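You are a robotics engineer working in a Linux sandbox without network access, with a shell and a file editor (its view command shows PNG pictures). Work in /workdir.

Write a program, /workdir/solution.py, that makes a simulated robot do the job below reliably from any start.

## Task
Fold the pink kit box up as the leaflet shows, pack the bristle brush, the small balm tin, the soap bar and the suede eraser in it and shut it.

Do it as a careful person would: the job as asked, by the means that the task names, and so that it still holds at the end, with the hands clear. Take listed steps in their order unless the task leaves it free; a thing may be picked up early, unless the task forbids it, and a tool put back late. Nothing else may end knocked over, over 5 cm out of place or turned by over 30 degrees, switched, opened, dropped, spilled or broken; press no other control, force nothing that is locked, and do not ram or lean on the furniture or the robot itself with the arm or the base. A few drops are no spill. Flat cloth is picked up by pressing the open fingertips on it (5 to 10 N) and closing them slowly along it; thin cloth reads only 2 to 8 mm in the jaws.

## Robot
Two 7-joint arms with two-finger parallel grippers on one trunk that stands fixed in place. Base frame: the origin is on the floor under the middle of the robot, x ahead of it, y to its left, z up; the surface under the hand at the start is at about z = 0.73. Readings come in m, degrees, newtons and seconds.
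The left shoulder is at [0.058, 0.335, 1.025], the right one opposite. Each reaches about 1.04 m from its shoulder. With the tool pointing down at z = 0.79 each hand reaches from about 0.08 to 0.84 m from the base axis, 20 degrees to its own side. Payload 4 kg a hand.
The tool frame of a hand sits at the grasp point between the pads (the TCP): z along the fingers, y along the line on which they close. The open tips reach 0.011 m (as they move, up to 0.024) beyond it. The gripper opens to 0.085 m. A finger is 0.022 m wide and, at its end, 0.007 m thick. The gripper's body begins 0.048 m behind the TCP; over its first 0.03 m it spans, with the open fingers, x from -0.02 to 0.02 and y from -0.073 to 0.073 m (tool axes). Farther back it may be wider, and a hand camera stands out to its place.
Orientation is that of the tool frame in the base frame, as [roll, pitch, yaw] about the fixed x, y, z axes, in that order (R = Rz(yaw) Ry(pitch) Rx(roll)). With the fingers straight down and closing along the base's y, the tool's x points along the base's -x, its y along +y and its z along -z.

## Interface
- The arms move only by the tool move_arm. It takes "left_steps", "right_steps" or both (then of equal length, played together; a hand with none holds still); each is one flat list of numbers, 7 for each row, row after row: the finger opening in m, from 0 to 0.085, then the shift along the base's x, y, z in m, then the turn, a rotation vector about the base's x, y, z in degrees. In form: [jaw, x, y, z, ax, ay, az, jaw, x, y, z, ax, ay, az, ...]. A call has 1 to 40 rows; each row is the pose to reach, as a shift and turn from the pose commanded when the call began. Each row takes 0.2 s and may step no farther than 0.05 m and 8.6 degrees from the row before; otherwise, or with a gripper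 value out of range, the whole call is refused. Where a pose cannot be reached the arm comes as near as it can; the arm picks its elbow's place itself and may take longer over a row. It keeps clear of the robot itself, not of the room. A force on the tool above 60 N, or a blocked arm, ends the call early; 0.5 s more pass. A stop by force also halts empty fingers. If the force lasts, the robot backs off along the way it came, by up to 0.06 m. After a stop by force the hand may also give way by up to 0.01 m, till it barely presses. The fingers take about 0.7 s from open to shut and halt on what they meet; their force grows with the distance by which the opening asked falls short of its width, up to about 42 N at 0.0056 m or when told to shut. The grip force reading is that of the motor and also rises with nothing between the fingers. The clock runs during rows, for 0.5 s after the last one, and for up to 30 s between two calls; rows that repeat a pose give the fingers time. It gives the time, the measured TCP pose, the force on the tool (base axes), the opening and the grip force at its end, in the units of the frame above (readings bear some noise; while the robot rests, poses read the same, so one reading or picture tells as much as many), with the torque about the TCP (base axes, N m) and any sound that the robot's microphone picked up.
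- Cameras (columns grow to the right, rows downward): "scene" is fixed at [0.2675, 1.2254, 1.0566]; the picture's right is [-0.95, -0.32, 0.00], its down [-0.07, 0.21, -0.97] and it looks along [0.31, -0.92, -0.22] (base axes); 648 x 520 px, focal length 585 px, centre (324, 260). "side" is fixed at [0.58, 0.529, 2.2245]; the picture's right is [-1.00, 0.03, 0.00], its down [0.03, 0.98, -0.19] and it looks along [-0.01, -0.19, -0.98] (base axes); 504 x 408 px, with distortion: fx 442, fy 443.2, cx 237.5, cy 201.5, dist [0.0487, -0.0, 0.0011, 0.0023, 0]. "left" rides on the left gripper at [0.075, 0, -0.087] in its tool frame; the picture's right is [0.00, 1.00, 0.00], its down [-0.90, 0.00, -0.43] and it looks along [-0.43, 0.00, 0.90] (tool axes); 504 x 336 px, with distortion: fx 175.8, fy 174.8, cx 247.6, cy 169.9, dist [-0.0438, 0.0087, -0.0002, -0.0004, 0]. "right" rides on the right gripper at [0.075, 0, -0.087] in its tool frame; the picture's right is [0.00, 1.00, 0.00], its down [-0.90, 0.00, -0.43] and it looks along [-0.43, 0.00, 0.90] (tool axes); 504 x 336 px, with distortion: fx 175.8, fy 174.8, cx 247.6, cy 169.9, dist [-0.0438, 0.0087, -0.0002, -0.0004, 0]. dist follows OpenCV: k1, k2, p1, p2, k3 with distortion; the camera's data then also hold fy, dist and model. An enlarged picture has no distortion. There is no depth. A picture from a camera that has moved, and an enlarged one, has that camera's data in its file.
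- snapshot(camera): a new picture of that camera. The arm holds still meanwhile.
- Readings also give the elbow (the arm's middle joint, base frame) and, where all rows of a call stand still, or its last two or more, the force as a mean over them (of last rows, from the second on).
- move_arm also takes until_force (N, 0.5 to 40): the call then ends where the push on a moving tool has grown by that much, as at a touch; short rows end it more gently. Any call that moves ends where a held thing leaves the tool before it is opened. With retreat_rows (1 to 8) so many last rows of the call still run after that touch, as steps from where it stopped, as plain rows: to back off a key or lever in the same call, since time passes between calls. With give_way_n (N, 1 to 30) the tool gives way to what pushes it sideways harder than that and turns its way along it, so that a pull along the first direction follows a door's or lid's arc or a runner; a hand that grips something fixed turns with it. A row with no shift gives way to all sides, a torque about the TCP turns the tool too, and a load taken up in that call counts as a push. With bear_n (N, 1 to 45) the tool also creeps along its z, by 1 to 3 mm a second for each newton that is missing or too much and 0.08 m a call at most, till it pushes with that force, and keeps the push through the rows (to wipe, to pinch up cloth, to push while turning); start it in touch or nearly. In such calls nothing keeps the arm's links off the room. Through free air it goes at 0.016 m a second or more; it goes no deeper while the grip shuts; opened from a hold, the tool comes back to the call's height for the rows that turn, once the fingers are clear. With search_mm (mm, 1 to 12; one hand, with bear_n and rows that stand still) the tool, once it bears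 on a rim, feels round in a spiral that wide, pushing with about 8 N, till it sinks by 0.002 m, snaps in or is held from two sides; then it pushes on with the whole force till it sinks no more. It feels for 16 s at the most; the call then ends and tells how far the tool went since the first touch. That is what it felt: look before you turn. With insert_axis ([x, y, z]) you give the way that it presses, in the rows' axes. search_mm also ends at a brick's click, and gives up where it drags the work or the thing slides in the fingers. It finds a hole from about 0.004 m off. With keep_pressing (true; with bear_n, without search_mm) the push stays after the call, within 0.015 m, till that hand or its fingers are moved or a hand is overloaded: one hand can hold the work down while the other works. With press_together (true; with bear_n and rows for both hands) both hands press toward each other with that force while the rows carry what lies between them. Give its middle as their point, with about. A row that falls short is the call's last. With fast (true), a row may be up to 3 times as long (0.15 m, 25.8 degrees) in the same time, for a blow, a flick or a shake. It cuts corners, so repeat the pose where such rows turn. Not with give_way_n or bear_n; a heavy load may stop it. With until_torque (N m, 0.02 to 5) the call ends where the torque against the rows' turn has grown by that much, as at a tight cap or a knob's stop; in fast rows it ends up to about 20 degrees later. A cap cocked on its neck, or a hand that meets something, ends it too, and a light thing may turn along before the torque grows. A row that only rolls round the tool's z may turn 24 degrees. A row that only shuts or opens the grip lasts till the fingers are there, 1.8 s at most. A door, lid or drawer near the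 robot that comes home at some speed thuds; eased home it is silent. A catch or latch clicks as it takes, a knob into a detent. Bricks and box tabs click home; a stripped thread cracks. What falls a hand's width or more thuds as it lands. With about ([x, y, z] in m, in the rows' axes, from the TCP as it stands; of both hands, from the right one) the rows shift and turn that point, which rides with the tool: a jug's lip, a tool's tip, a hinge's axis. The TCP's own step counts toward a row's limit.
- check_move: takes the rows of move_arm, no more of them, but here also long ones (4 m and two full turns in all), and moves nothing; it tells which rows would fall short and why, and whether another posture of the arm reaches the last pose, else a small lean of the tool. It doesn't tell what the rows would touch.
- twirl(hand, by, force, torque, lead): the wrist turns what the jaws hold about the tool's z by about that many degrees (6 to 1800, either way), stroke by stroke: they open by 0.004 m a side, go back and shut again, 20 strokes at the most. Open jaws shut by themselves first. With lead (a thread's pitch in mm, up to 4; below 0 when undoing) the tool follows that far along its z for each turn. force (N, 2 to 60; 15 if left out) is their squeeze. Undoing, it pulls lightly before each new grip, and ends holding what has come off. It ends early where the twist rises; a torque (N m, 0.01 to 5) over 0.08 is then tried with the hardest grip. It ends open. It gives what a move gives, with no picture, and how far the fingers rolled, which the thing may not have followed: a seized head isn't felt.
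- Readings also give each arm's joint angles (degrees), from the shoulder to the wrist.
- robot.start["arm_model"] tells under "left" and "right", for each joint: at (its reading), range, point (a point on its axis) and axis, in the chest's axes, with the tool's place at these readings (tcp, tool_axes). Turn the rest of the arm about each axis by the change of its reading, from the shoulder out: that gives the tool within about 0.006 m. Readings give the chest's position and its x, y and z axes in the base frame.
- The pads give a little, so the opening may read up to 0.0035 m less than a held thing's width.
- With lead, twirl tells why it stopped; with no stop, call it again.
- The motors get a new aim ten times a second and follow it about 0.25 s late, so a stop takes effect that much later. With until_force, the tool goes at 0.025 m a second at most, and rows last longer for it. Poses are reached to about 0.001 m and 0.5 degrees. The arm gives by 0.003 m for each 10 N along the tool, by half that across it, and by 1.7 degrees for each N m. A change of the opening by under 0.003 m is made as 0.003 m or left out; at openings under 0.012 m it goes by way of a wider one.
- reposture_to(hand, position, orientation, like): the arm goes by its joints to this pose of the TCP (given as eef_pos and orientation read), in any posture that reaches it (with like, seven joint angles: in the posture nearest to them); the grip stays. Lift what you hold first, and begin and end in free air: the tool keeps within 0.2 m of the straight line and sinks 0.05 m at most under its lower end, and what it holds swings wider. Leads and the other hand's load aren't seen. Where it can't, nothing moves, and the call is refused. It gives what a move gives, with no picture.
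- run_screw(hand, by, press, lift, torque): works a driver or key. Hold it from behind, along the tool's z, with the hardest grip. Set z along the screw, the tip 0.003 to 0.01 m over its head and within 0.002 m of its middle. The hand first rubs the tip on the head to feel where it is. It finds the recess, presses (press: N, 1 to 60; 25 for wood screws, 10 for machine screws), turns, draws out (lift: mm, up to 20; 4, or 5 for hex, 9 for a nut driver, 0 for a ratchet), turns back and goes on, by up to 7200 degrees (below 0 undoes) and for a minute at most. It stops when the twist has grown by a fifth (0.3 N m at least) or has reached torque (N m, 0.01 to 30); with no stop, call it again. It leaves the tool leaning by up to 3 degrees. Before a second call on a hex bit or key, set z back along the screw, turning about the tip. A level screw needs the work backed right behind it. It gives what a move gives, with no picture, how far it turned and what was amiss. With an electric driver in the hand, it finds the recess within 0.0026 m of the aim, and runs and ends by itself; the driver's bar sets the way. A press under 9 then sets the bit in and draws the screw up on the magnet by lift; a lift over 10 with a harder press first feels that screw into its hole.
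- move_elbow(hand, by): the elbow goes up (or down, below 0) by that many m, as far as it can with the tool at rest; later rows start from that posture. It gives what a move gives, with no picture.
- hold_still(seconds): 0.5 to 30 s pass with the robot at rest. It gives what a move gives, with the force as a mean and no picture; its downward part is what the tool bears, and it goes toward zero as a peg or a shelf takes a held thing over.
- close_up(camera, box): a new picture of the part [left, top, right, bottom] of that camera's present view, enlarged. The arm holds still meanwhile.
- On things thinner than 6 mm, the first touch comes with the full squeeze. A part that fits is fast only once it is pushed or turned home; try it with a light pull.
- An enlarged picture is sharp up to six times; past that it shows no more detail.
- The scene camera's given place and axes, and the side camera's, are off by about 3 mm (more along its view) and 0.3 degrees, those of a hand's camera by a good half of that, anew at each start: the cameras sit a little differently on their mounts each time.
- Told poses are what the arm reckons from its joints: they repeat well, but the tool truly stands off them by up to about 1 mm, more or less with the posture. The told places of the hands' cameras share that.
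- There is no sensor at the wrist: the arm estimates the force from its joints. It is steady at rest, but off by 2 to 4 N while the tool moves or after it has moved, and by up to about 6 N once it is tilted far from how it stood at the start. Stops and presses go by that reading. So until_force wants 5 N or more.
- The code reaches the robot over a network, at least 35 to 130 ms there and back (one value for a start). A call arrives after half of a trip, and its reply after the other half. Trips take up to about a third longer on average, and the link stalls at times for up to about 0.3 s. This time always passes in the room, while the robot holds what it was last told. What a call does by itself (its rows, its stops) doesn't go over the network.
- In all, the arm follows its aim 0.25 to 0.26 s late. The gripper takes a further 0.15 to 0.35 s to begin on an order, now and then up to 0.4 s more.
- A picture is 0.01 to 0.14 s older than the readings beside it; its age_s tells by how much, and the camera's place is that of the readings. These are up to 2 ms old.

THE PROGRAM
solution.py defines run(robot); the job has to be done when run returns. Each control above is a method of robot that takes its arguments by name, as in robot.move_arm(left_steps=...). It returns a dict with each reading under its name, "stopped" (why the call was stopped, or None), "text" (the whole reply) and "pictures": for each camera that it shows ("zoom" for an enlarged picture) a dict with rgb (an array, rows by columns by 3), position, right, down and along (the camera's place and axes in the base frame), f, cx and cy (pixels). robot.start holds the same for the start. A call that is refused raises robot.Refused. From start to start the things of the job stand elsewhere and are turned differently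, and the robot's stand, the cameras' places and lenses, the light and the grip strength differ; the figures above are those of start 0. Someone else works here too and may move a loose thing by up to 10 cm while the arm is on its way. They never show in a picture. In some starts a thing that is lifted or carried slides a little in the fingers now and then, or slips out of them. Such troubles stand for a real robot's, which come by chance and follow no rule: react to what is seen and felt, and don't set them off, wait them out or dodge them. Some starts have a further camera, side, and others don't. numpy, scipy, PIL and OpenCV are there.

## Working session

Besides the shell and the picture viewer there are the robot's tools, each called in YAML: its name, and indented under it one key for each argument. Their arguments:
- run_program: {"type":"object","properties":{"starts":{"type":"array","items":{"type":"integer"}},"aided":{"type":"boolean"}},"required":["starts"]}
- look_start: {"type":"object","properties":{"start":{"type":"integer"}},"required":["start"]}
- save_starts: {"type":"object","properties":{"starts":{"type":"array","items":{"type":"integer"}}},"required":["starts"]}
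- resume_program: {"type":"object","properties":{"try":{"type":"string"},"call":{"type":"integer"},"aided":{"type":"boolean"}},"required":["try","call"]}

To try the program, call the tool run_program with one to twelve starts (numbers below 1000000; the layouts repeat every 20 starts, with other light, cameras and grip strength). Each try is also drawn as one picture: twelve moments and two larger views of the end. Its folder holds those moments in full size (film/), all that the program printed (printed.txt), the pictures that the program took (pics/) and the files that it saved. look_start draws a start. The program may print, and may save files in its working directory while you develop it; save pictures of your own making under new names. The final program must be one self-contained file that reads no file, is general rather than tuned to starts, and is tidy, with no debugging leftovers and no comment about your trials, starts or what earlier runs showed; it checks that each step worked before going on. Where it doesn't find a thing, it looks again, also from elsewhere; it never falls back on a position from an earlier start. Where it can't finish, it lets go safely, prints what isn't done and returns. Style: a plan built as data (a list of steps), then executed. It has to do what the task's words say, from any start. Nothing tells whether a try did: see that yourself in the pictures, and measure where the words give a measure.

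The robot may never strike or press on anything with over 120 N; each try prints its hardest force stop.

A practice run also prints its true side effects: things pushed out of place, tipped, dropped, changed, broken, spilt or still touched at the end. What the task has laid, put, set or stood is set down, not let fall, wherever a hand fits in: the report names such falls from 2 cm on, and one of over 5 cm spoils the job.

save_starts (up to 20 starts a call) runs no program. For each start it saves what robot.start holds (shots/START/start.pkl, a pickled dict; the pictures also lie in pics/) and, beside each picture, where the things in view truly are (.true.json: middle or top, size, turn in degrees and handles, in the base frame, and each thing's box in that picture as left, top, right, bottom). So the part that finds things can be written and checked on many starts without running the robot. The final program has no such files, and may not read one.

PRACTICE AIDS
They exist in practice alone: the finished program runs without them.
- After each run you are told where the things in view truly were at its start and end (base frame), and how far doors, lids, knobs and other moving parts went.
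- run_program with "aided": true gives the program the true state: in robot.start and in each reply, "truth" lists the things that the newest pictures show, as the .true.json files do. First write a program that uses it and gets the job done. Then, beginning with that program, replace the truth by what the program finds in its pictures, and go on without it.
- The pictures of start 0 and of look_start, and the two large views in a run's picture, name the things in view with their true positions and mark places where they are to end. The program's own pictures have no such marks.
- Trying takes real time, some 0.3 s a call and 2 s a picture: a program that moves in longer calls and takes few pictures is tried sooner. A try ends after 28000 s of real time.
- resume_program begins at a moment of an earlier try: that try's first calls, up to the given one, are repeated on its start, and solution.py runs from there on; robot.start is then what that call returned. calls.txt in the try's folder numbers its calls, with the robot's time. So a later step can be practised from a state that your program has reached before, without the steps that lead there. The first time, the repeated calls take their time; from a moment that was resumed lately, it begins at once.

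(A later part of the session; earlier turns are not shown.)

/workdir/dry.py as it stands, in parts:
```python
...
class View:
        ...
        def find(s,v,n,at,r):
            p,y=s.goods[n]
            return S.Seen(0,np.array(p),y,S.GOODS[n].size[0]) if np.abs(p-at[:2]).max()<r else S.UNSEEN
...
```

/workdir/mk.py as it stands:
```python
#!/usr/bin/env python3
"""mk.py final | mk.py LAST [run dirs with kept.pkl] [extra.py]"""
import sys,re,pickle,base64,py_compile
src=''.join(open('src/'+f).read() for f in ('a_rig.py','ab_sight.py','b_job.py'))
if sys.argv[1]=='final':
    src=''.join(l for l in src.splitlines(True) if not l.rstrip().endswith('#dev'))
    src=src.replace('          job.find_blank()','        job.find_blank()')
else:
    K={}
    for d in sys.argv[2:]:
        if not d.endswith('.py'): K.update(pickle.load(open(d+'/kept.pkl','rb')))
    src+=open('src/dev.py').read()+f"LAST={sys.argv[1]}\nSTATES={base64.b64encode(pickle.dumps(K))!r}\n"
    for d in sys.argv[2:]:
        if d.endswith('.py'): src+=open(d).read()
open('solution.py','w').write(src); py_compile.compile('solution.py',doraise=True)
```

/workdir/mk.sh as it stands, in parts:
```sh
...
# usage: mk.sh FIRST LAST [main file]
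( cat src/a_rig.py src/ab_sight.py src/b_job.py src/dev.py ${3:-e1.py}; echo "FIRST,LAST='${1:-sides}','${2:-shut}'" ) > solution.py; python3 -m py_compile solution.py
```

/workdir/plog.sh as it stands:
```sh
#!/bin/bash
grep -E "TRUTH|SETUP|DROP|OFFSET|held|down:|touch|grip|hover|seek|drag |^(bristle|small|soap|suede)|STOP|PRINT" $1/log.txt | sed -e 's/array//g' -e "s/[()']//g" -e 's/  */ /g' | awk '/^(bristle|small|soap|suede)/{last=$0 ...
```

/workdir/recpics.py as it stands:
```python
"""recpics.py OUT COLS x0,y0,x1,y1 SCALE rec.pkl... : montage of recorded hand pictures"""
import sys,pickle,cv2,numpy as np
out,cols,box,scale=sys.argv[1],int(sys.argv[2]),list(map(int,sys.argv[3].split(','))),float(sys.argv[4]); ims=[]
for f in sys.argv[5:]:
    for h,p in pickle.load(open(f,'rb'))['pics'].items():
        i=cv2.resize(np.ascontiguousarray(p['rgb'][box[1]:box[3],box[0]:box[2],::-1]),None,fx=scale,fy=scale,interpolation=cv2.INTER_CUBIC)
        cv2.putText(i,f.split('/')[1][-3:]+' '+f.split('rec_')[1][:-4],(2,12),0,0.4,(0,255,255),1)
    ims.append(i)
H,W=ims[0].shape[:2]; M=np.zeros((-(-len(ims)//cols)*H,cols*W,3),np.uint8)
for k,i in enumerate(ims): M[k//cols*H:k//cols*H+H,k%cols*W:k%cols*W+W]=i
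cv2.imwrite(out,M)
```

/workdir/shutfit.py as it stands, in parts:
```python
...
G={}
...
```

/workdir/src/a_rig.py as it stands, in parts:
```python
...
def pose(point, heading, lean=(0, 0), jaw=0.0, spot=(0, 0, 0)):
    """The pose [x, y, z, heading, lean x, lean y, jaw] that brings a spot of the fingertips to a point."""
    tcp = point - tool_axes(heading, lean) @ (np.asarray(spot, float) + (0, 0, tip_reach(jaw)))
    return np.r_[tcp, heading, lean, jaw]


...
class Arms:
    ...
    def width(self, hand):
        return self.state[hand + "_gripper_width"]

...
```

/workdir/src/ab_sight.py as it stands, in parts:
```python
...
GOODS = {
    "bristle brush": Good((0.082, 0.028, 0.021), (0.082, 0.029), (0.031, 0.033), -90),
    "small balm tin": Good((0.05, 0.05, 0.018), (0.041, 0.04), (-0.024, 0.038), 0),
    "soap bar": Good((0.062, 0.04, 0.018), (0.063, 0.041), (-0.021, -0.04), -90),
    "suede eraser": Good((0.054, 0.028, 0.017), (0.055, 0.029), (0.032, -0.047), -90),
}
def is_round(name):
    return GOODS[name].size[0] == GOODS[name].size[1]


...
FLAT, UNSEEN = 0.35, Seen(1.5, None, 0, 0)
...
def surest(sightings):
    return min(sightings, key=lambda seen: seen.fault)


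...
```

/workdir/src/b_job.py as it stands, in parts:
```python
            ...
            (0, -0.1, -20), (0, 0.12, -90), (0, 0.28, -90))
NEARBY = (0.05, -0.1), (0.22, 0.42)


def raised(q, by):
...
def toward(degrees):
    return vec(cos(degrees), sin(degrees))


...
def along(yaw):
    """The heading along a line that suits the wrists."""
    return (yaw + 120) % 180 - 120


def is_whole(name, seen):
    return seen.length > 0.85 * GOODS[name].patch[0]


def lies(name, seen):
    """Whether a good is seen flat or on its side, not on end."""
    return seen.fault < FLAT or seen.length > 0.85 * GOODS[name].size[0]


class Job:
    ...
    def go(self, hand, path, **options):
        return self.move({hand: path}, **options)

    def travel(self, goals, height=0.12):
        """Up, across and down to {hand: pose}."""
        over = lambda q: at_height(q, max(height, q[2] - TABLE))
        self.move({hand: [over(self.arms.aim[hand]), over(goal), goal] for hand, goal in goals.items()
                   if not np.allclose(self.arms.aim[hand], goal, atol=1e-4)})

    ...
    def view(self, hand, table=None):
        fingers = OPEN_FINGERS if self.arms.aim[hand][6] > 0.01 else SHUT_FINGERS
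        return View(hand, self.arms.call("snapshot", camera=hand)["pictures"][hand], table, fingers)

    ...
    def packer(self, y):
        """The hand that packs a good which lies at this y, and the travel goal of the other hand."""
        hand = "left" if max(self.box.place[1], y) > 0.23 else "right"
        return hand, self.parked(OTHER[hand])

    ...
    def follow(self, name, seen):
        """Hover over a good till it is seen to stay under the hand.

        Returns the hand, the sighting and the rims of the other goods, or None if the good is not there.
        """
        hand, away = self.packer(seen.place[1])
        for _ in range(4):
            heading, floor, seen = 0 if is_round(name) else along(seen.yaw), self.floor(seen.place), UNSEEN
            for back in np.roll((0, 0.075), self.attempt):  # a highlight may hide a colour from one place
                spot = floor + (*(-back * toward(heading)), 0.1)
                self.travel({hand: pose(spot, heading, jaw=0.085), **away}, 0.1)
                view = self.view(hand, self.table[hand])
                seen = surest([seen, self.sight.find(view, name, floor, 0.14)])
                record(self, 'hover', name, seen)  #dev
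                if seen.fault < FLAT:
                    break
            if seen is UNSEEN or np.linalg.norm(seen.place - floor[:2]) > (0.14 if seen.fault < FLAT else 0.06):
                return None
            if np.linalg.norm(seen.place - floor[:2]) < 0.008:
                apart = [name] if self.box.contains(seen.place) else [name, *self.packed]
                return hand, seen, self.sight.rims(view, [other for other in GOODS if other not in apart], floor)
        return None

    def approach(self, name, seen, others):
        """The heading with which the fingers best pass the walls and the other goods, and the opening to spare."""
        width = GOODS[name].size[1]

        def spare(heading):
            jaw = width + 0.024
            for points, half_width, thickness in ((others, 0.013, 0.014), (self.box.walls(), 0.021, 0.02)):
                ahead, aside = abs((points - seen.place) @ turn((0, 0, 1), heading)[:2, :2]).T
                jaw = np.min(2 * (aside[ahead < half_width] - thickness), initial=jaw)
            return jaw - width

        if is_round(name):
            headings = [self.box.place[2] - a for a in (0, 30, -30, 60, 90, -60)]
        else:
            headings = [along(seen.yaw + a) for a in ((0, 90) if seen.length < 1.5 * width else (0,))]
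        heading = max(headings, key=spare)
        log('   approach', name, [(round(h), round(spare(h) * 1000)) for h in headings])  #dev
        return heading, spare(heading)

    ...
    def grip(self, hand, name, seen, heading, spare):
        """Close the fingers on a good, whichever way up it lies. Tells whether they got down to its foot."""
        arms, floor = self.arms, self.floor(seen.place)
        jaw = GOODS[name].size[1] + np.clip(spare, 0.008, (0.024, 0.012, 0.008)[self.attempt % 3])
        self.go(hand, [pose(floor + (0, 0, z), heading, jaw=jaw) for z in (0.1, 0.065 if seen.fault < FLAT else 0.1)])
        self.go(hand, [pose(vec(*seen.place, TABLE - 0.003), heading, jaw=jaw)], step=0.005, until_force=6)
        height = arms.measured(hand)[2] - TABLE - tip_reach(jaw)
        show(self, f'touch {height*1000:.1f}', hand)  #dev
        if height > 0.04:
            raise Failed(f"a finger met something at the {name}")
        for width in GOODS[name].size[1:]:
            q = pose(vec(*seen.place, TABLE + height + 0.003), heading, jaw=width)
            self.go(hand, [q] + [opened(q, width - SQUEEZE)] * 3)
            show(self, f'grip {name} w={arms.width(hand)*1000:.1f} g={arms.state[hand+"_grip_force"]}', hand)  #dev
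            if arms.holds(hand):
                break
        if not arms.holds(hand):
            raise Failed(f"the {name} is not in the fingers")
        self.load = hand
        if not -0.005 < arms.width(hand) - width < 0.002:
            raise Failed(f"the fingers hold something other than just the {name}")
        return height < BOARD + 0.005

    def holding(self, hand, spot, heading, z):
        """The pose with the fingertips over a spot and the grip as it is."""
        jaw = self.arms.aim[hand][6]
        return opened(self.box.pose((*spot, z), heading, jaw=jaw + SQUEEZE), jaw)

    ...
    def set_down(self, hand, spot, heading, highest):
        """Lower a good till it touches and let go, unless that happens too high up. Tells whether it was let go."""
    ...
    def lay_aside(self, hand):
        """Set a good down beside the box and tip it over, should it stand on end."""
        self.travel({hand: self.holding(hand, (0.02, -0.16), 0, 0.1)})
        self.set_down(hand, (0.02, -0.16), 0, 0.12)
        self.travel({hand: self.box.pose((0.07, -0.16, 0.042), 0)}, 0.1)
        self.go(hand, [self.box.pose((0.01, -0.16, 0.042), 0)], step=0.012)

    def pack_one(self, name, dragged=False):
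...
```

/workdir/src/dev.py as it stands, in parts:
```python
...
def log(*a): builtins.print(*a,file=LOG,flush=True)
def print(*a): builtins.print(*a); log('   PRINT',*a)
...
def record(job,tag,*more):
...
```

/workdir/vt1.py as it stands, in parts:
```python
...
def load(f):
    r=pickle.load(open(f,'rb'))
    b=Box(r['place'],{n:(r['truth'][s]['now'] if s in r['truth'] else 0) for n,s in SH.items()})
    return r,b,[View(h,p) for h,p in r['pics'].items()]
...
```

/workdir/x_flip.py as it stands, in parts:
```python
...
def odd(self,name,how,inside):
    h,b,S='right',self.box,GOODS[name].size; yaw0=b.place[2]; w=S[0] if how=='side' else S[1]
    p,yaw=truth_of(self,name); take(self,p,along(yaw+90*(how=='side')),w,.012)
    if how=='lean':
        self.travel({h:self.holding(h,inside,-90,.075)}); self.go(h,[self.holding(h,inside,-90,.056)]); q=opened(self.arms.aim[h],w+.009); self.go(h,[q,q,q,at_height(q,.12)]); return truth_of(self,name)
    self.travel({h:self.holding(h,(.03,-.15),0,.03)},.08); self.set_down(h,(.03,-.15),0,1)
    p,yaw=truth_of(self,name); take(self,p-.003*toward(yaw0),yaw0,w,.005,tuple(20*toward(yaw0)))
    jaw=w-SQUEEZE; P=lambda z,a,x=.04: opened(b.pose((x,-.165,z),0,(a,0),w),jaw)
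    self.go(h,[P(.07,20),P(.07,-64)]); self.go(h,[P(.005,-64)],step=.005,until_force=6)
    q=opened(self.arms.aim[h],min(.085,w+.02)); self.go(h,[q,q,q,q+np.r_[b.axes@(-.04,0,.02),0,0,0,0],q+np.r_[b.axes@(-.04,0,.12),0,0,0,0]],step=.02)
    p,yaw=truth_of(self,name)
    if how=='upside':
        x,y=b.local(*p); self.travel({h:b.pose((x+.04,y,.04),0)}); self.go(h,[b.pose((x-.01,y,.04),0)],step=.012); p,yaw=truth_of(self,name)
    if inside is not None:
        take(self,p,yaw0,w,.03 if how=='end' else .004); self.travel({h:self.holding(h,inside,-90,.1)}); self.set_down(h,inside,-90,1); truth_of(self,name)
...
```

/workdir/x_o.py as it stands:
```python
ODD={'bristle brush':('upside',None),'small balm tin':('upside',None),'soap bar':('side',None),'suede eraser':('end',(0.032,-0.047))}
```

resume_program:
  try: "118_start325"
  call: 228
  aided: true

```text
start 325: the program ran to its end; ended at 1458 s after 559 calls; force stops 0; side effects: none; picture: runs/124_start325/film.png
truly, at the start (base frame, m): pink kit box middle [0.464, 0.113, 0.731], turned -89.0 degrees; bristle brush middle [0.505, -0.21, 0.749], turned -90.0 degrees; pink kit box inside top [0.466, 0.113, 0.733], turned -89.0 degrees; small balm tin middle [0.43, -0.145, 0.748], turned -90.0 degrees; soap bar middle [0.425, -0.238, 0.748], turned -86.0 degrees; suede eraser middle [0.352, -0.18, 0.747], turned -95.0 degrees; goods board middle [0.43, -0.19, 0.734], turned -90.0 degrees; pink kit box front wall middle [0.363, 0.111, 0.731], turned to -0.0 degrees (shut 90.0, open 0.0); pink kit box left side middle [0.462, 0.229, 0.731], turned to 0.0 degrees (shut 90.0, open 0.0); pink kit box wall top middle [0.335, 0.11, 0.731], turned to -0.0 degrees (shut 90.0, open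 0.0); pink kit box left front ear middle [0.36, 0.227, 0.731], turned to -0.0 degrees (shut 90.0, open 0.0); pink kit box back wall middle [0.565, 0.114, 0.731], turned to -0.0 degrees (shut 90.0, open 0.0); pink kit box inner wall middle [0.307, 0.11, 0.731], turned to 0.0 degrees (shut 90.0, open 0.0); pink kit box right side middle [0.466, -0.004, 0.731], turned to 0.0 degrees (shut 90.0, open 0.0); pink kit box left back ear middle [0.563, 0.23, 0.731], turned to 0.0 degrees (shut 90.0, open 0.0); pink kit box right front ear middle [0.364, -0.005, 0.731], turned to -0.0 degrees (shut 90.0, open 0.0)
truly, at the end (base frame, m): pink kit box middle [0.389, 0.106, 0.731], turned -89.0 degrees; bristle brush middle [0.416, 0.144, 0.743], turned -86.0 degrees; pink kit box inside top [0.391, 0.106, 0.733], turned -89.0 degrees; small balm tin middle [0.365, 0.143, 0.742], turned -169.0 degrees; soap bar middle [0.368, 0.066, 0.753], turned -88.0 degrees; suede eraser middle [0.421, 0.053, 0.76], turned -1.0 degrees; pink kit box wall top middle [0.316, 0.105, 0.781], turned to 83.1 degrees (shut 90.0, open 0.0); pink kit box inner wall middle [0.319, 0.105, 0.757], turned to 96.0 degrees (shut 90.0, open 0.0); pink kit box front wall middle [0.312, 0.105, 0.756], turned to 89.5 degrees (shut 90.0, open 0.0); pink kit box left side middle [0.388, 0.198, 0.756], turned to 88.8 degrees (shut 90.0, open 0.0); pink kit box right side middle [0.391, 0.015, 0.756], turned to 89.4 degrees (shut 90.0, open 0.0); pink kit box right back ear middle [0.461, 0.043, 0.756], turned to 94.8 degrees (shut 90.0, open 0.0); pink kit box left back ear middle [0.46, 0.172, 0.757], turned to 92.5 degrees (shut 90.0, open 0.0); pink kit box back wall middle [0.487, 0.108, 0.743], turned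 to 28.5 degrees (shut 90.0, open 0.0); pink kit box left lid wing middle [0.559, 0.209, 0.81], turned to 45.9 degrees (shut 90.0, open 0.0); pink kit box lid middle [0.566, 0.109, 0.798], turned to 8.0 degrees (shut 90.0, open 0.0)
truly, parts that move: pink kit box front wall turns from 90 (shut) to 0 (open) degrees: -0 at the start, -0 to 89.5 on the way, 89.5 at the end; pink kit box left side turns from 90 (shut) to 0 (open) degrees: 0 at the start, 0 to 88.8 on the way, 88.8 at the end; pink kit box wall top turns from 90 (shut) to 0 (open) degrees: -0 at the start, -0 to 83.1 on the way, 83.1 at the end; pink kit box left front ear turns from 90 (shut) to 0 (open) degrees: -0 at the start, -0 to 89.8 on the way, 89.8 at the end; pink kit box back wall turns from 90 (shut) to 0 (open) degrees: -0 at the start, -0 to 28.5 on the way, 28.5 at the end; pink kit box inner wall turns from 90 (shut) to 0 (open) degrees: 0 at the start, 0 to 96 on the way, 96 at the end; pink kit box right side turns from 90 (shut) to 0 (open) degrees: 0 at the start, 0 to 90.6 on the way, 89.4 at the end; pink kit box left back ear turns from 90 (shut) to 0 (open) degrees: 0 at the start, 0 to 92.5 on the way, 92.5 at the end
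pack the soap bar: it did not lie well in the fingers and has been laid down beside the box
pack the soap bar: it did not lie well in the fingers and has been laid down beside the box
pack the soap bar: the soap bar is not in its place
pack the soap bar: it did not lie well in the fingers and has been laid down beside the box
pack the soap bar: it did not lie well in the fingers and has been laid down beside the box
pack the soap bar: the soap bar is not in its place
pack the suede eraser: the suede eraser is not in its place
pack the suede eraser: a finger met something at the suede eraser
pack the suede eraser: a finger met something at the suede eraser
pack the suede eraser: the suede eraser is not in its place
pack the suede eraser: the suede eraser is nowhere to be seen
pack the suede eraser: a finger met something at the suede eraser
pack the suede eraser: the suede eraser is not in its place
pack the suede eraser: a finger met something at the suede eraser
pack the suede eraser: a finger met something at the suede eraser
pack the suede eraser: the suede eraser is not in its place
Stopped: the suede eraser is not in its place. Not done: pack the suede eraser; lower the lid with its wings inside; shut the lid with its flap tucked in; press the front wall home.
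```

```bash
cd /workdir && ./plog.sh runs/124_start325 | grep -v PRINT | sed 's/ box 389,10[0-9],[0-9]//; s/suede eraser/er/; s/soap bar/soap/' | awk '/seek/{n++; if(n>2) next} !/seek/{n=0} {print}' | awk '/grip soap/{k++} k<2||k>4{print}' | head -120
```

```text
 TRUTH bristle brush [ 102.5 -320. ] 19 -90.0 0 True
[9] down 
 TRUTH bristle brush [ 30.6 -148.9] 10 3.0 0 True
 TRUTH bristle brush [ 76. -164.8] 10 2.0 0 True
 TRUTH bristle brush [ 76. -164.8] 10 2.0 0 True
  seek none x1
[33] seek bristle brush [468.5 -51.5] yaw 3 len 77 f0.11 err [-3.5 4.5] 1
[35] hover bristle brush [477.3 -54.8] yaw 2 len 75 f0.15 err [5.3 1.2] 0
[37] hover bristle brush [477.8 -55.2] yaw 3 len 76 f0.15 err [5.8 0.8] 1
[39] touch 0.4 
[40] grip bristle brush w=28.1 g=23.5 
[42] held bristle brush slide -20.0 len 48 f0.55 true -4.9 dz -16.9 tilt 0 True
[43] down 
bristle brush [0.10, 79, [-1., 6.], 0.04, 82, [-0., 10.], 0.03, 79, [1., 3.]] [-1. 5.]
 TRUTH small balm tin [ 29.9 -252.3] 18 -90.0 0 True
[56] down 
 TRUTH small balm tin [ 31.3 -148.3] 9 2.0 0 True
 TRUTH small balm tin [ 42.5 -165.8] 25 -21.0 80 True
 TRUTH small balm tin [ 6.5 -167.3] 9 -169.0 180 True
  seek none x3
[84] seek small balm tin [408.8 -67.5] yaw 0 len 50 f0.43 err [ 5.8 -6.5] -11
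[94] hover small balm tin none
[96] hover small balm tin [402.8 -59.5] yaw 0 len 50 f0.29 err [-0.2 1.5] -11
[98] hover small balm tin none
[100] hover small balm tin [402.8 -59.5] yaw 0 len 50 f0.36 err [-0.2 1.5] -11
[102] touch 9.1 
[103] grip small balm tin w=47.9 g=18.1 
[105] held small balm tin none true -0.0 dz -25.1 tilt 180 True
[106] down 
small balm tin [0.27, 50, [1., 1.], None, 0.34, 50, [ 2., -0.]] [1. 1.]
 TRUTH soap [ 25.2 -341.9] 18 -86.0 0 True
[119] down 
 TRUTH soap [ 30.1 -149.9] 9 -88.0 0 True
 TRUTH soap [ 39.6 -164.2] 20 -89.0 90 True
  seek none x1
[139] seek soap [436.4 -57.1] yaw 90 len 59 f0.67 err [2.4 2.9] -1
[153] hover soap [434.9 -57.1] yaw 91 len 74 f0.94 err [0.9 2.9] 0
[155] hover soap [434.9 -60.6] yaw 90 len 65 f0.76 err [ 0.9 -0.6] -1
[157] touch 0.3 
[158] grip soap w=35.3 g=0.0 
[216] grip soap w=35.3 g=0.1 
[217] grip soap w=17.9 g=27.2 
[219] held soap slide -14.5 len 97 f0.98 true -0.5 dz -7.4 tilt 90 True
[221] down 
[231] seek soap [398.3 -56.7] yaw 111 len 47 f0.53 err [-13.7 -3.7] -70
[233] seek soap [414.5 -51.9] yaw 2 len 65 f0.57 err [2.5 1.1] 1
[239] hover soap [411.7 -53. ] yaw 180 len 64 f0.75 err [-0.3 -0. ] -1
[241] hover soap [411.7 -53. ] yaw 180 len 64 f0.75 err [-0.3 -0. ] -1
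[243] touch 0.4 
[244] grip soap w=35.3 g=0.1 
[245] grip soap w=17.9 g=26.7 
[247] held soap slide -12.4 len 95 f0.97 true 0.2 dz -8.4 tilt 90 True
[249] down 
soap [None, None, None] [ 41. -119.]
[261] seek soap [398.8 -57. ] yaw 114 len 50 f0.51 err [-13.2 -4. ] -67
[263] seek soap [415.4 -52. ] yaw 180 len 65 f0.58 err [3.4 1. ] -1
[269] hover soap [411.4 -53.3] yaw 180 len 71 f0.85 err [-0.6 -0.3] -1
[271] hover soap [412.9 -52.8] yaw 180 len 64 f0.70 err [0.9 0.2] -1
[273] touch 0.4 
[274] grip soap w=35.3 g=0.1 
[275] grip soap w=17.9 g=23.7 
[277] down 
soap [0.70, 70, [-2., -2.], 0.82, 90, [-2., -6.], 0.57, 71, [-2., 12.]] [-1. 1.]
 TRUTH er [ -43.4 -284.7] 17 -95.0 0 True
[291] down 
 TRUTH er [ 30.5 -149.3] 8 1.0 0 True
 SETUP FAILED out of reach
  seek none x1
[310] seek er [429.2 -57.6] yaw 93 len 40 f0.36 err [ 2.2 -0.6] -88
[316] hover er [425.5 -51.4] yaw 92 len 46 f0.38 err [-1.5 5.6] -89
[318] hover er [425.5 -51.4] yaw 92 len 46 f0.38 err [-1.5 5.6] -89
[320] touch 0.3 
[321] grip er w=22.8 g=0.0 
[322] grip er w=16.7 g=22.9 
[324] held er slide 2.5 len 45 f0.25 true 5.4 dz -0.4 tilt 90 True
[325] down 
er [0.35, 45, [ 5., -12.], 0.41, 47, [-2., -7.], 0.62, 38, [-2., 13.]] [-1. -7.]
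  seek none x1
[335] seek er [429.3 63. ] yaw 90 len 33 f0.76 err [ 8.3 10. ] -89
[349] hover er [424.1 52. ] yaw 90 len 35 f0.66 err [ 3.1 -1. ] -89
[351] hover er [424.1 52. ] yaw 90 len 35 f0.66 err [ 3.1 -1. ] -89
[353] hover er [422.1 54. ] yaw 90 len 34 f0.68 err [1.1 1. ] -89
[355] hover er [421.6 71. ] yaw 90 len 40 f0.57 err [ 0.6 18. ] -89
[357] hover er [423.1 50. ] yaw 90 len 36 f0.67 err [ 2.1 -3. ] -89
[359] hover er [423.1 66.5] yaw 90 len 37 f0.65 err [ 2.1 13.5] -89
[361] touch 57.2 
  seek none x1
[370] seek er [428.8 62.1] yaw 95 len 34 f0.66 err [7.8 9.1] -84
[384] hover er [424. 51.6] yaw 90 len 34 f0.68 err [ 3. -1.4] -89
[386] hover er [422.5 70.1] yaw 90 len 37 f0.65 err [ 1.5 17.1] -89
[388] hover er [423. 50.1] yaw 90 len 36 f0.67 err [ 2. -2.9] -89
[390] hover er [422. 67.1] yaw 90 len 38 f0.62 err [ 1. 14.1] -89
[392] touch 57.0 
er [0.41, 44, [ 5., -11.], 0.41, 47, [-3., -7.], 0.56, 46, [-55., 86.]] [-1. -7.]
  seek none x1
[403] seek er [162.9 118.5] yaw 90 len 84 f0.51 err [-258.1 65.5] -89
[417] hover er [422.1 69.6] yaw 92 len 37 f0.67 err [ 1.1 16.6] -87
[419] hover er [423.7 51.6] yaw 90 len 35 f0.66 err [ 2.7 -1.4] -89
[421] hover er [422. 72.6] yaw 93 len 40 f0.58 err [ 1. 19.6] -86
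[423] hover er [422. 72.6] yaw 93 len 40 f0.58 err [ 1. 19.6] -86
[425] hover er [421.5 66.1] yaw 90 len 37 f0.65 err [ 0.5 13.1] -89
[427] hover er [423. 50.6] yaw 90 len 36 f0.63 err [ 2. -2.4] -89
[429] hover er [422. 73.1] yaw 92 len 39 f0.57 err [ 1. 20.1] -87
[431] hover er [422. 73.1] yaw 92 len 39 f0.57 err [ 1. 20.1] -87
[433] hover er [150.4 443.4] yaw 23 len 37 f0.38 err [-270.6 390.4] 24
[435] hover er [150.4 443.4] yaw 23 len 37 f0.38 err [-270.6 390.4] 24
  seek none x1
[444] seek er [429.4 63. ] yaw 90 len 33 f0.76 err [ 8.4 10. ] -89
[458] hover er [422.3 68.6] yaw 92 len 38 f0.64 err [ 1.3 15.6] -87
[460] hover er [424. 51.8] yaw 93 len 35 f0.63 err [ 3. -1.2] -86
[462] hover er [420.5 71.3] yaw 90 len 39 f0.59 err [-0.5 18.3] -89
[464] hover er [420.5 71.3] yaw 90 len 39 f0.59 err [-0.5 18.3] -89
[466] hover er [423. 66.8] yaw 90 len 37 f0.65 err [ 2. 13.8] -89
[468] hover er [423.5 50.3] yaw 90 len 36 f0.63 err [ 2.5 -2.7] -89
[470] hover er [422. 72.8] yaw 90 len 39 f0.59 err [ 1. 19.8] -89
[472] hover er [422. 72.8] yaw 90 len 39 f0.59 err [ 1. 19.8] -89
[474] hover er [420.2 69. ] yaw 92 len 39 f0.58 err [-0.8 16. ] -87
[476] hover er [420.2 69. ] yaw 92 len 39 f0.58 err [-0.8 16. ] -87
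[478] hover er [422.2 67.5] yaw 90 len 37 f0.69 err [ 1.2 14.5] -89
[480] hover er [423.2 50.5] yaw 90 len 35 f0.66 err [ 2.2 -2.5] -89
```

```bash
cd /workdir && python3 - <<'EOF'
import glob,re,collections,numpy as np
A=collections.defaultdict(list)
for f in glob.glob('runs/09*/log.txt')+glob.glob('runs/10*/log.txt')+glob.glob('runs/11*/log.txt'):
    for l in open(f):
        m=re.match(r'\[\d+\] hover (\w+ \w+).*len (\d+) f([\d.]+)',l)
        if m: A[m.group(1)].append((float(m.group(3)),int(m.group(2))))
for n,a in A.items(): a=np.array(a); print(n,len(a),np.percentile(a[:,0],[50,80,90,97]).round(2),np.percentile(a[:,1],[3,10,50]))
s=open('src/b_job.py').read()
def rep(a,b):
    global s
    assert s.count(a)==1,(s.count(a),a)
    s=s.replace(a,b)
rep('''def is_whole(name, seen):
    return seen.length > 0.85 * GOODS[name].patch[0]


''','')
rep("    return seen.fault < FLAT or seen.length > 0.85 * GOODS[name].size[0]","    return seen.length > 0.88 * GOODS[name].patch[0] and not (is_round(name) and seen.fault > 0.5)")
rep("is_whole(name, seen)","lies(name, seen)")
rep('''                seen = surest([seen, self.sight.find(view, name, floor, 0.14)])
                record(self, 'hover', name, seen)  #dev
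''','''                found = self.sight.find(view, name, floor, 0.14)
                record(self, 'hover', name, found)  #dev
                if not back and found.fault > 0.22:  # seen aslant, a good on end looks longer and farther off
                    found = found._replace(fault=found.fault + 0.5)
                seen = surest([seen, found])
''')
rep('''        """Set a good down beside the box and tip it over, should it stand on end."""
        self.travel({hand: self.holding(hand, (0.02, -0.16), 0, 0.1)})
        self.set_down(hand, (0.02, -0.16), 0, 0.12)
        self.travel({hand: self.box.pose((0.07, -0.16, 0.042), 0)}, 0.1)
        self.go(hand, [self.box.pose((0.01, -0.16, 0.042), 0)], step=0.012)
''','''        """Set a good down beside the box and, should it stand on end or on edge, tip it onto its broad face."""
        (x, y), heading = ASIDE, -90 if self.arms.width(hand) < 0.023 else 0
        self.travel({hand: self.holding(hand, ASIDE, heading, 0.1)})
        self.set_down(hand, ASIDE, heading, 0.12)
        self.travel({hand: self.box.pose((x + 0.05, y, 0.034), 0)}, 0.1)
        self.go(hand, [self.box.pose((x - 0.008, y, 0.034), 0)], step=0.012)
''')
rep('''NEARBY = (0.05, -0.1), (0.22, 0.42)
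''','''NEARBY = (0.05, -0.1), (0.22, 0.42)
ASIDE = (0.03, -0.155)
''')
open('src/b_job.py','w').write(s)
x=open('x_flip.py').read()
x=x.replace("self.go(h,[P(.005,-64)],step=.005,until_force=6)","self.go(h,[P(S[how=='side']/2+.001,-64)],step=.005,until_force=6)").replace("x=.04: opened","x=.07: opened")
open('x_flip.py','w').write(x)
EOF
echo "ODD={'bristle brush':('upside',None),'small balm tin':('end',None),'soap bar':('end',(-0.021,-0.04)),'suede eraser':('end',(0.032,-0.047))}" > x_o.py; ./mk.py 17 x_s325.py x_o.py x_flip.py
```

```text
bristle brush 11 [0.08 0.08 0.1  0.1 ] [78.3 79.  80. ]
small balm 12 [0.11 0.13 0.14 0.14] [41.  41.1 42. ]
soap bar 23 [0.11 1.01 1.04 1.13] [35.96 41.2  59.  ]
suede eraser 11 [0.06 0.08 0.09 0.22] [54.3 55.  55. ]
```

resume_program:
  try: "118_start325"
  call: 228
  aided: true

```text
start 325: the program ran to its end; ended at 985 s after 316 calls; force stops 0; side effects: none; picture: runs/125_start325/film.png
truly, at the start (base frame, m): pink kit box middle [0.464, 0.113, 0.731], turned -89.0 degrees; bristle brush middle [0.505, -0.21, 0.749], turned -90.0 degrees; pink kit box inside top [0.466, 0.113, 0.733], turned -89.0 degrees; small balm tin middle [0.43, -0.145, 0.748], turned -90.0 degrees; soap bar middle [0.425, -0.238, 0.748], turned -86.0 degrees; suede eraser middle [0.352, -0.18, 0.747], turned -95.0 degrees; goods board middle [0.43, -0.19, 0.734], turned -90.0 degrees; pink kit box front wall middle [0.363, 0.111, 0.731], turned to -0.0 degrees (shut 90.0, open 0.0); pink kit box left side middle [0.462, 0.229, 0.731], turned to 0.0 degrees (shut 90.0, open 0.0); pink kit box wall top middle [0.335, 0.11, 0.731], turned to -0.0 degrees (shut 90.0, open 0.0); pink kit box left front ear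 middle [0.36, 0.227, 0.731], turned to -0.0 degrees (shut 90.0, open 0.0); pink kit box back wall middle [0.565, 0.114, 0.731], turned to -0.0 degrees (shut 90.0, open 0.0); pink kit box inner wall middle [0.307, 0.11, 0.731], turned to 0.0 degrees (shut 90.0, open 0.0); pink kit box right side middle [0.466, -0.004, 0.731], turned to 0.0 degrees (shut 90.0, open 0.0); pink kit box left back ear middle [0.563, 0.23, 0.731], turned to 0.0 degrees (shut 90.0, open 0.0); pink kit box right front ear middle [0.364, -0.005, 0.731], turned to -0.0 degrees (shut 90.0, open 0.0)
truly, at the end (base frame, m): pink kit box middle [0.391, 0.108, 0.731], turned -90.0 degrees; bristle brush middle [0.42, 0.145, 0.743], turned -87.0 degrees; pink kit box inside top [0.393, 0.108, 0.733], turned -90.0 degrees; small balm tin middle [0.468, -0.051, 0.755], turned 9.0 degrees; soap bar middle [0.425, -0.238, 0.748], turned -86.0 degrees; suede eraser middle [0.352, -0.18, 0.747], turned -95.0 degrees; pink kit box wall top middle [0.318, 0.108, 0.781], turned to 83.1 degrees (shut 90.0, open 0.0); pink kit box inner wall middle [0.321, 0.108, 0.757], turned to 96.0 degrees (shut 90.0, open 0.0); pink kit box front wall middle [0.314, 0.108, 0.756], turned to 89.5 degrees (shut 90.0, open 0.0); pink kit box right side middle [0.392, 0.016, 0.756], turned to 88.8 degrees (shut 90.0, open 0.0); pink kit box left side middle [0.391, 0.2, 0.756], turned to 88.8 degrees (shut 90.0, open 0.0); pink kit box right back ear middle [0.462, 0.044, 0.757], turned to 94.8 degrees (shut 90.0, open 0.0); pink kit box left back ear middle [0.463, 0.173, 0.757], turned to 92.5 degrees (shut 90.0, open 0.0); pink kit box back wall middle [0.489, 0.109, 0.743], turned to 28.3 degrees (shut 90.0, open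 0.0); pink kit box left lid wing middle [0.563, 0.209, 0.81], turned to 45.9 degrees (shut 90.0, open 0.0); pink kit box lid middle [0.569, 0.109, 0.797], turned to 8.0 degrees (shut 90.0, open 0.0)
truly, parts that move: pink kit box front wall turns from 90 (shut) to 0 (open) degrees: -0 at the start, -0 to 89.5 on the way, 89.5 at the end; pink kit box left side turns from 90 (shut) to 0 (open) degrees: 0 at the start, 0 to 88.8 on the way, 88.8 at the end; pink kit box wall top turns from 90 (shut) to 0 (open) degrees: -0 at the start, -0 to 83.1 on the way, 83.1 at the end; pink kit box left front ear turns from 90 (shut) to 0 (open) degrees: -0 at the start, -0 to -0 on the way, -0 at the end; pink kit box back wall turns from 90 (shut) to 0 (open) degrees: -0 at the start, -0 to 28.3 on the way, 28.3 at the end; pink kit box inner wall turns from 90 (shut) to 0 (open) degrees: 0 at the start, 0 to 96 on the way, 96 at the end; pink kit box right side turns from 90 (shut) to 0 (open) degrees: 0 at the start, 0 to 90 on the way, 88.8 at the end; pink kit box left back ear turns from 90 (shut) to 0 (open) degrees: 0 at the start, 0 to 92.5 on the way, 92.5 at the end
pack the small balm tin: the small balm tin is nowhere to be seen
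pack the small balm tin: the small balm tin is nowhere to be seen
pack the small balm tin: the small balm tin is not in its place
pack the small balm tin: the small balm tin is nowhere to be seen
pack the small balm tin: the small balm tin is nowhere to be seen
pack the small balm tin: the small balm tin is not in its place
pack the small balm tin: the small balm tin is nowhere to be seen
pack the small balm tin: the small balm tin is nowhere to be seen
pack the small balm tin: the small balm tin is not in its place
pack the small balm tin: the small balm tin is nowhere to be seen
pack the small balm tin: the small balm tin is nowhere to be seen
pack the small balm tin: the small balm tin is not in its place
Stopped: the small balm tin is not in its place. Not done: pack the small balm tin; pack the soap bar; pack the suede eraser; lower the lid with its wings inside; shut the lid with its flap tucked in; press the front wall home.
```

```bash
cd /workdir && ./plog.sh runs/125_start325 | grep -v PRINT | sed 's/ box 3[89].,10[0-9],[0-9]//; s/suede eraser/er/; s/soap bar/soap/' | head -28; python3 recpics.py mheld.png 3 0,0,504,300 1 $(ls -v runs/125_start325/rec_*{seek,hover}.pkl | head -9)
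```

```text
 TRUTH bristle brush [ 102.5 -320. ] 19 -90.0 0 True
[9] down 
 TRUTH bristle brush [ 30.6 -148.9] 10 3.0 0 True
 TRUTH bristle brush [ 106. -164.] 10 3.0 0 True
 TRUTH bristle brush [ 106. -164.] 10 3.0 0 True
[31] seek bristle brush [516. -61.9] yaw 2 len 46 f0.57 err [14. -7.9] -1
[33] seek bristle brush [496.5 -50.3] yaw 3 len 77 f0.11 err [-5.5 3.7] 0
[35] hover bristle brush [506.2 -53.4] yaw 3 len 76 f0.14 err [4.2 0.6] -0
[37] hover bristle brush [507.6 -54.2] yaw 3 len 76 f0.14 err [ 5.6 -0.2] -0
[39] touch 0.5 
[40] grip bristle brush w=28.1 g=23.7 
[42] held bristle brush slide -20.6 len 47 f0.66 true -4.9 dz -16.9 tilt 0 True
[43] down 
bristle brush [0.10, 79, [-1., 5.], 0.01, 81, [1., 9.], 0.04, 79, [2., 2.]] [-1. 5.]
 TRUTH small balm tin [ 29.3 -253.3] 18 -90.0 0 True
[56] down 
 TRUTH small balm tin [ 30.8 -148.2] 9 2.0 0 True
 TRUTH small balm tin [ 71.3 -161. ] 25 9.0 80 True
  seek none x1
[76] seek small balm tin [461.7 -50.5] yaw 90 len 42 f0.69 err [-6.3 0.5] 81
  seek none x2
[82] seek small balm tin [461.1 -49.6] yaw 77 len 46 f0.67 err [-6.9 1.4] 68
  seek none x3
[90] hover small balm tin none
[92] hover small balm tin none
[94] hover small balm tin none
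[96] hover small balm tin none
  seek none x1
```

View /workdir/mheld.png

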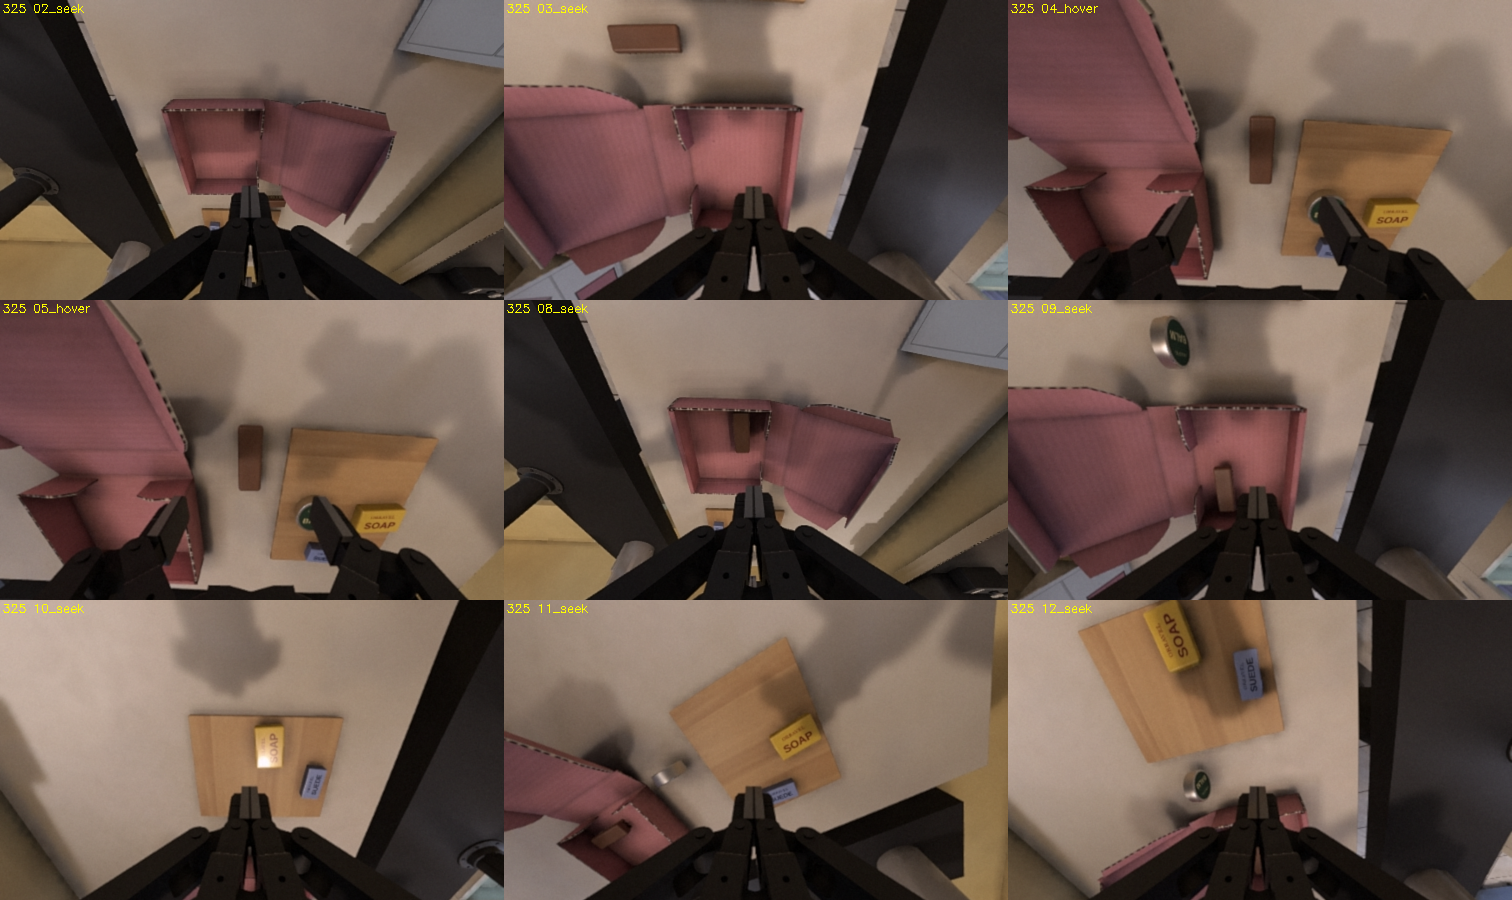

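```bash
cd /workdir && cat > heldtest.py <<'EOF'
import sys,pickle
from shutfit import *
for f in sys.argv[1:]:
    r=pickle.load(open(f,'rb')); n=r['more'][0]; h=list(r['pics'])[-1]; q=r['aim'][h]; S=G['Sight'](); S.mounts=r['mounts']; u=G['toward'](q[3]); o=''
    for floor in (0,0.75,1):
        v=G['View'](h,r['pics'][h],r['table'][h],G['OPEN_FINGERS']); v.lit=np.maximum(v.lit,floor)
        s=S.find(v,n,q[:3]-(0,0,G['tip_reach'](q[6])+.003),.1)
        o+=' | '+('none' if s.place is None else f"{(s.place-q[:2])@u*1000:4.0f} L{s.length*1000:.0f} a{(abs((s.place-q[:2])@u)+s.length/2-G['GOODS'][n].patch[0]/2)*1000:.0f}")
    print(f.split('/')[1][-3:],n[:6],f"{(r['truth'][n]['centre'][:2]-q[:2])@u*1000:4.0f}" if n in r['truth'] else '',o)
EOF
python3 heldtest.py $(ls -v runs/12[345]_start325/rec_*held.pkl)
```

```text
325 bristl  -41  |  -29 L63 a20 |  -25 L72 a20 |  -25 L72 a20
325 bristl   14  |   15 L79 a14 |   -4 L117 a22 |   -4 L117 a21
325 bristl  -12  |  -10 L82 a10 |  -13 L85 a14 |  -14 L88 a17
325 bristl   -0  |    1 L80 a-0 |  -10 L100 a19 |  -10 L100 a19
325 small    11  |   11 L43 a12 |   11 L43 a12 |   11 L43 a12
325 small    -1  |    3 L40 a3 |    3 L40 a3 |    3 L40 a3
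325 soap b   32  |   34 L62 a33 |   34 L62 a33 |   34 L62 a33
325 soap b  -38  |  -34 L60 a33 |  -34 L60 a33 |  -34 L61 a33
325 soap b   14  |   14 L67 a16 |   14 L67 a16 |   14 L68 a16
325 soap b  -12  |  -10 L69 a13 |  -10 L69 a13 |  -10 L69 a13
325 soap b  -11  |   -9 L71 a13 |   -9 L71 a13 |   -9 L70 a12
325 soap b   -5  |   -3 L69 a6 |   -3 L69 a6 |   -3 L69 a6
325 suede   -28  |  -25 L65 a30 |  -25 L65 a30 |  -25 L65 a30
325 suede    11  |   13 L58 a15 |   13 L59 a15 |   13 L59 a15
325 suede   -12  |   -9 L61 a12 |   -8 L60 a10 |   -8 L60 a10
325 suede   -12  |   -7 L59 a9 |   -7 L59 a9 |   -7 L59 a9
325 suede     2  |    7 L56 a8 |    7 L57 a8 |    7 L57 a8
325 bristl   -5  |  -20 L48 a3 |  -12 L98 a20 |  -12 L98 a20
325 small    -0  | none | none | none
325 soap b   -2  |  -14 L96 a30 |  -14 L96 a30 |  -14 L96 a30
325 soap b    1  |  -12 L96 a29 |  -12 L96 a29 |  -12 L96 a29
325 soap b   -1  |  -14 L97 a31 |  -14 L97 a31 |  -14 L97 a31
325 soap b    0  |  -12 L95 a28 |  -12 L95 a28 |  -12 L95 a28
325 suede     5  |    2 L45 a-3 |  -16 L82 a30 |  -16 L82 a30
325 bristl   -5  |  -21 L47 a3 |   -9 L93 a15 |  -12 L98 a20
```

```bash
cd /workdir && python3 - <<'EOF'
s=open('src/b_job.py').read()
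def rep(a,b):
    global s
    assert s.count(a)==1,(s.count(a),a)
    s=s.replace(a,b)
rep('''        hand, away = self.packer(seen.place[1])
        for _ in range(4):
            heading, floor, seen = 0 if is_round(name) else along(seen.yaw), self.floor(seen.place), UNSEEN
''','''        hand, away = self.packer(seen.place[1])
        known = seen if is_round(name) and not lies(name, seen) else UNSEEN  # a tin on edge shows only from aside
        for _ in range(4):
            heading, floor, seen = 0 if is_round(name) else along(seen.yaw), self.floor(seen.place), known
''')
rep('''        if is_round(name):
            headings''','''        if is_round(name) and lies(name, seen):
            headings''')
open('src/b_job.py','w').write(s)
x=open('x_flip.py').read()
x=x.replace("tuple(20*toward(yaw0))","tuple((38 if how=='upside' else 24)*toward(yaw0))")
open('x_flip.py','w').write(x)
EOF
./mk.py 17 x_s325.py x_o.py x_flip.py
```

```text
(no output)
```

resume_program:
  try: "118_start325"
  call: 228
  aided: true

```text
start 325: the program ran to its end; ended at 941 s after 240 calls; force stops 0; side effects: none; picture: runs/126_start325/film.png
truly, at the start (base frame, m): pink kit box middle [0.464, 0.113, 0.731], turned -89.0 degrees; bristle brush middle [0.505, -0.21, 0.749], turned -90.0 degrees; pink kit box inside top [0.466, 0.113, 0.733], turned -89.0 degrees; small balm tin middle [0.43, -0.145, 0.748], turned -90.0 degrees; soap bar middle [0.425, -0.238, 0.748], turned -86.0 degrees; suede eraser middle [0.352, -0.18, 0.747], turned -95.0 degrees; goods board middle [0.43, -0.19, 0.734], turned -90.0 degrees; pink kit box front wall middle [0.363, 0.111, 0.731], turned to -0.0 degrees (shut 90.0, open 0.0); pink kit box left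 side middle [0.462, 0.229, 0.731], turned to 0.0 degrees (shut 90.0, open 0.0); pink kit box wall top middle [0.335, 0.11, 0.731], turned to -0.0 degrees (shut 90.0, open 0.0); pink kit box left front ear middle [0.36, 0.227, 0.731], turned to -0.0 degrees (shut 90.0, open 0.0); pink kit box back wall middle [0.565, 0.114, 0.731], turned to -0.0 degrees (shut 90.0, open 0.0); pink kit box inner wall middle [0.307, 0.11, 0.731], turned to 0.0 degrees (shut 90.0, open 0.0); pink kit box right side middle [0.466, -0.004, 0.731], turned to 0.0 degrees (shut 90.0, open 0.0); pink kit box left back ear middle [0.563, 0.23, 0.731], turned to 0.0 degrees (shut 90.0, open 0.0); pink kit box right front ear middle [0.364, -0.005, 0.731], turned to -0.0 degrees (shut 90.0, open 0.0)
truly, at the end (base frame, m): pink kit box middle [0.392, 0.102, 0.731], turned -87.0 degrees; bristle brush middle [0.419, 0.141, 0.743], turned -86.0 degrees; pink kit box inside top [0.394, 0.102, 0.733], turned -87.0 degrees; small balm tin middle [0.365, 0.139, 0.742], turned -70.0 degrees; soap bar middle [0.373, 0.065, 0.742], turned 94.0 degrees; suede eraser middle [0.426, 0.063, 0.741], turned 94.0 degrees; pink kit box wall top middle [0.319, 0.098, 0.781], turned to 83.1 degrees (shut 90.0, open 0.0); pink kit box inner wall middle [0.323, 0.098, 0.757], turned to 96.0 degrees (shut 90.0, open 0.0); pink kit box front wall middle [0.316, 0.098, 0.756], turned to 89.5 degrees (shut 90.0, open 0.0); pink kit box left side middle [0.387, 0.194, 0.756], turned to 88.8 degrees (shut 90.0, open 0.0); pink kit box right side middle [0.398, 0.011, 0.756], turned to 90.1 degrees (shut 90.0, open 0.0); pink kit box left back ear middle [0.461, 0.171, 0.757], turned to 92.5 degrees (shut 90.0, open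 0.0); pink kit box right back ear middle [0.468, 0.042, 0.756], turned to 93.5 degrees (shut 90.0, open 0.0); pink kit box back wall middle [0.491, 0.108, 0.743], turned to 28.0 degrees (shut 90.0, open 0.0); pink kit box lid middle [0.57, 0.112, 0.796], turned to 7.9 degrees (shut 90.0, open 0.0); pink kit box left lid wing middle [0.559, 0.212, 0.809], turned to 45.9 degrees (shut 90.0, open 0.0)
truly, parts that move: pink kit box front wall turns from 90 (shut) to 0 (open) degrees: -0 at the start, -0 to 89.5 on the way, 89.5 at the end; pink kit box left side turns from 90 (shut) to 0 (open) degrees: 0 at the start, 0 to 88.8 on the way, 88.8 at the end; pink kit box wall top turns from 90 (shut) to 0 (open) degrees: -0 at the start, -0 to 83.1 on the way, 83.1 at the end; pink kit box left front ear turns from 90 (shut) to 0 (open) degrees: -0 at the start, -0 to -0 on the way, -0 at the end; pink kit box back wall turns from 90 (shut) to 0 (open) degrees: -0 at the start, -0 to 28 on the way, 28 at the end; pink kit box inner wall turns from 90 (shut) to 0 (open) degrees: 0 at the start, 0 to 96 on the way, 96 at the end; pink kit box right side turns from 90 (shut) to 0 (open) degrees: 0 at the start, 0 to 91.6 on the way, 90.1 at the end; pink kit box left back ear turns from 90 (shut) to 0 (open) degrees: 0 at the start, 0 to 92.5 on the way, 92.5 at the end
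pack the soap bar: it did not lie well in the fingers and has been laid down beside the box
pack the suede eraser: it did not lie well in the fingers and has been laid down beside the box
```

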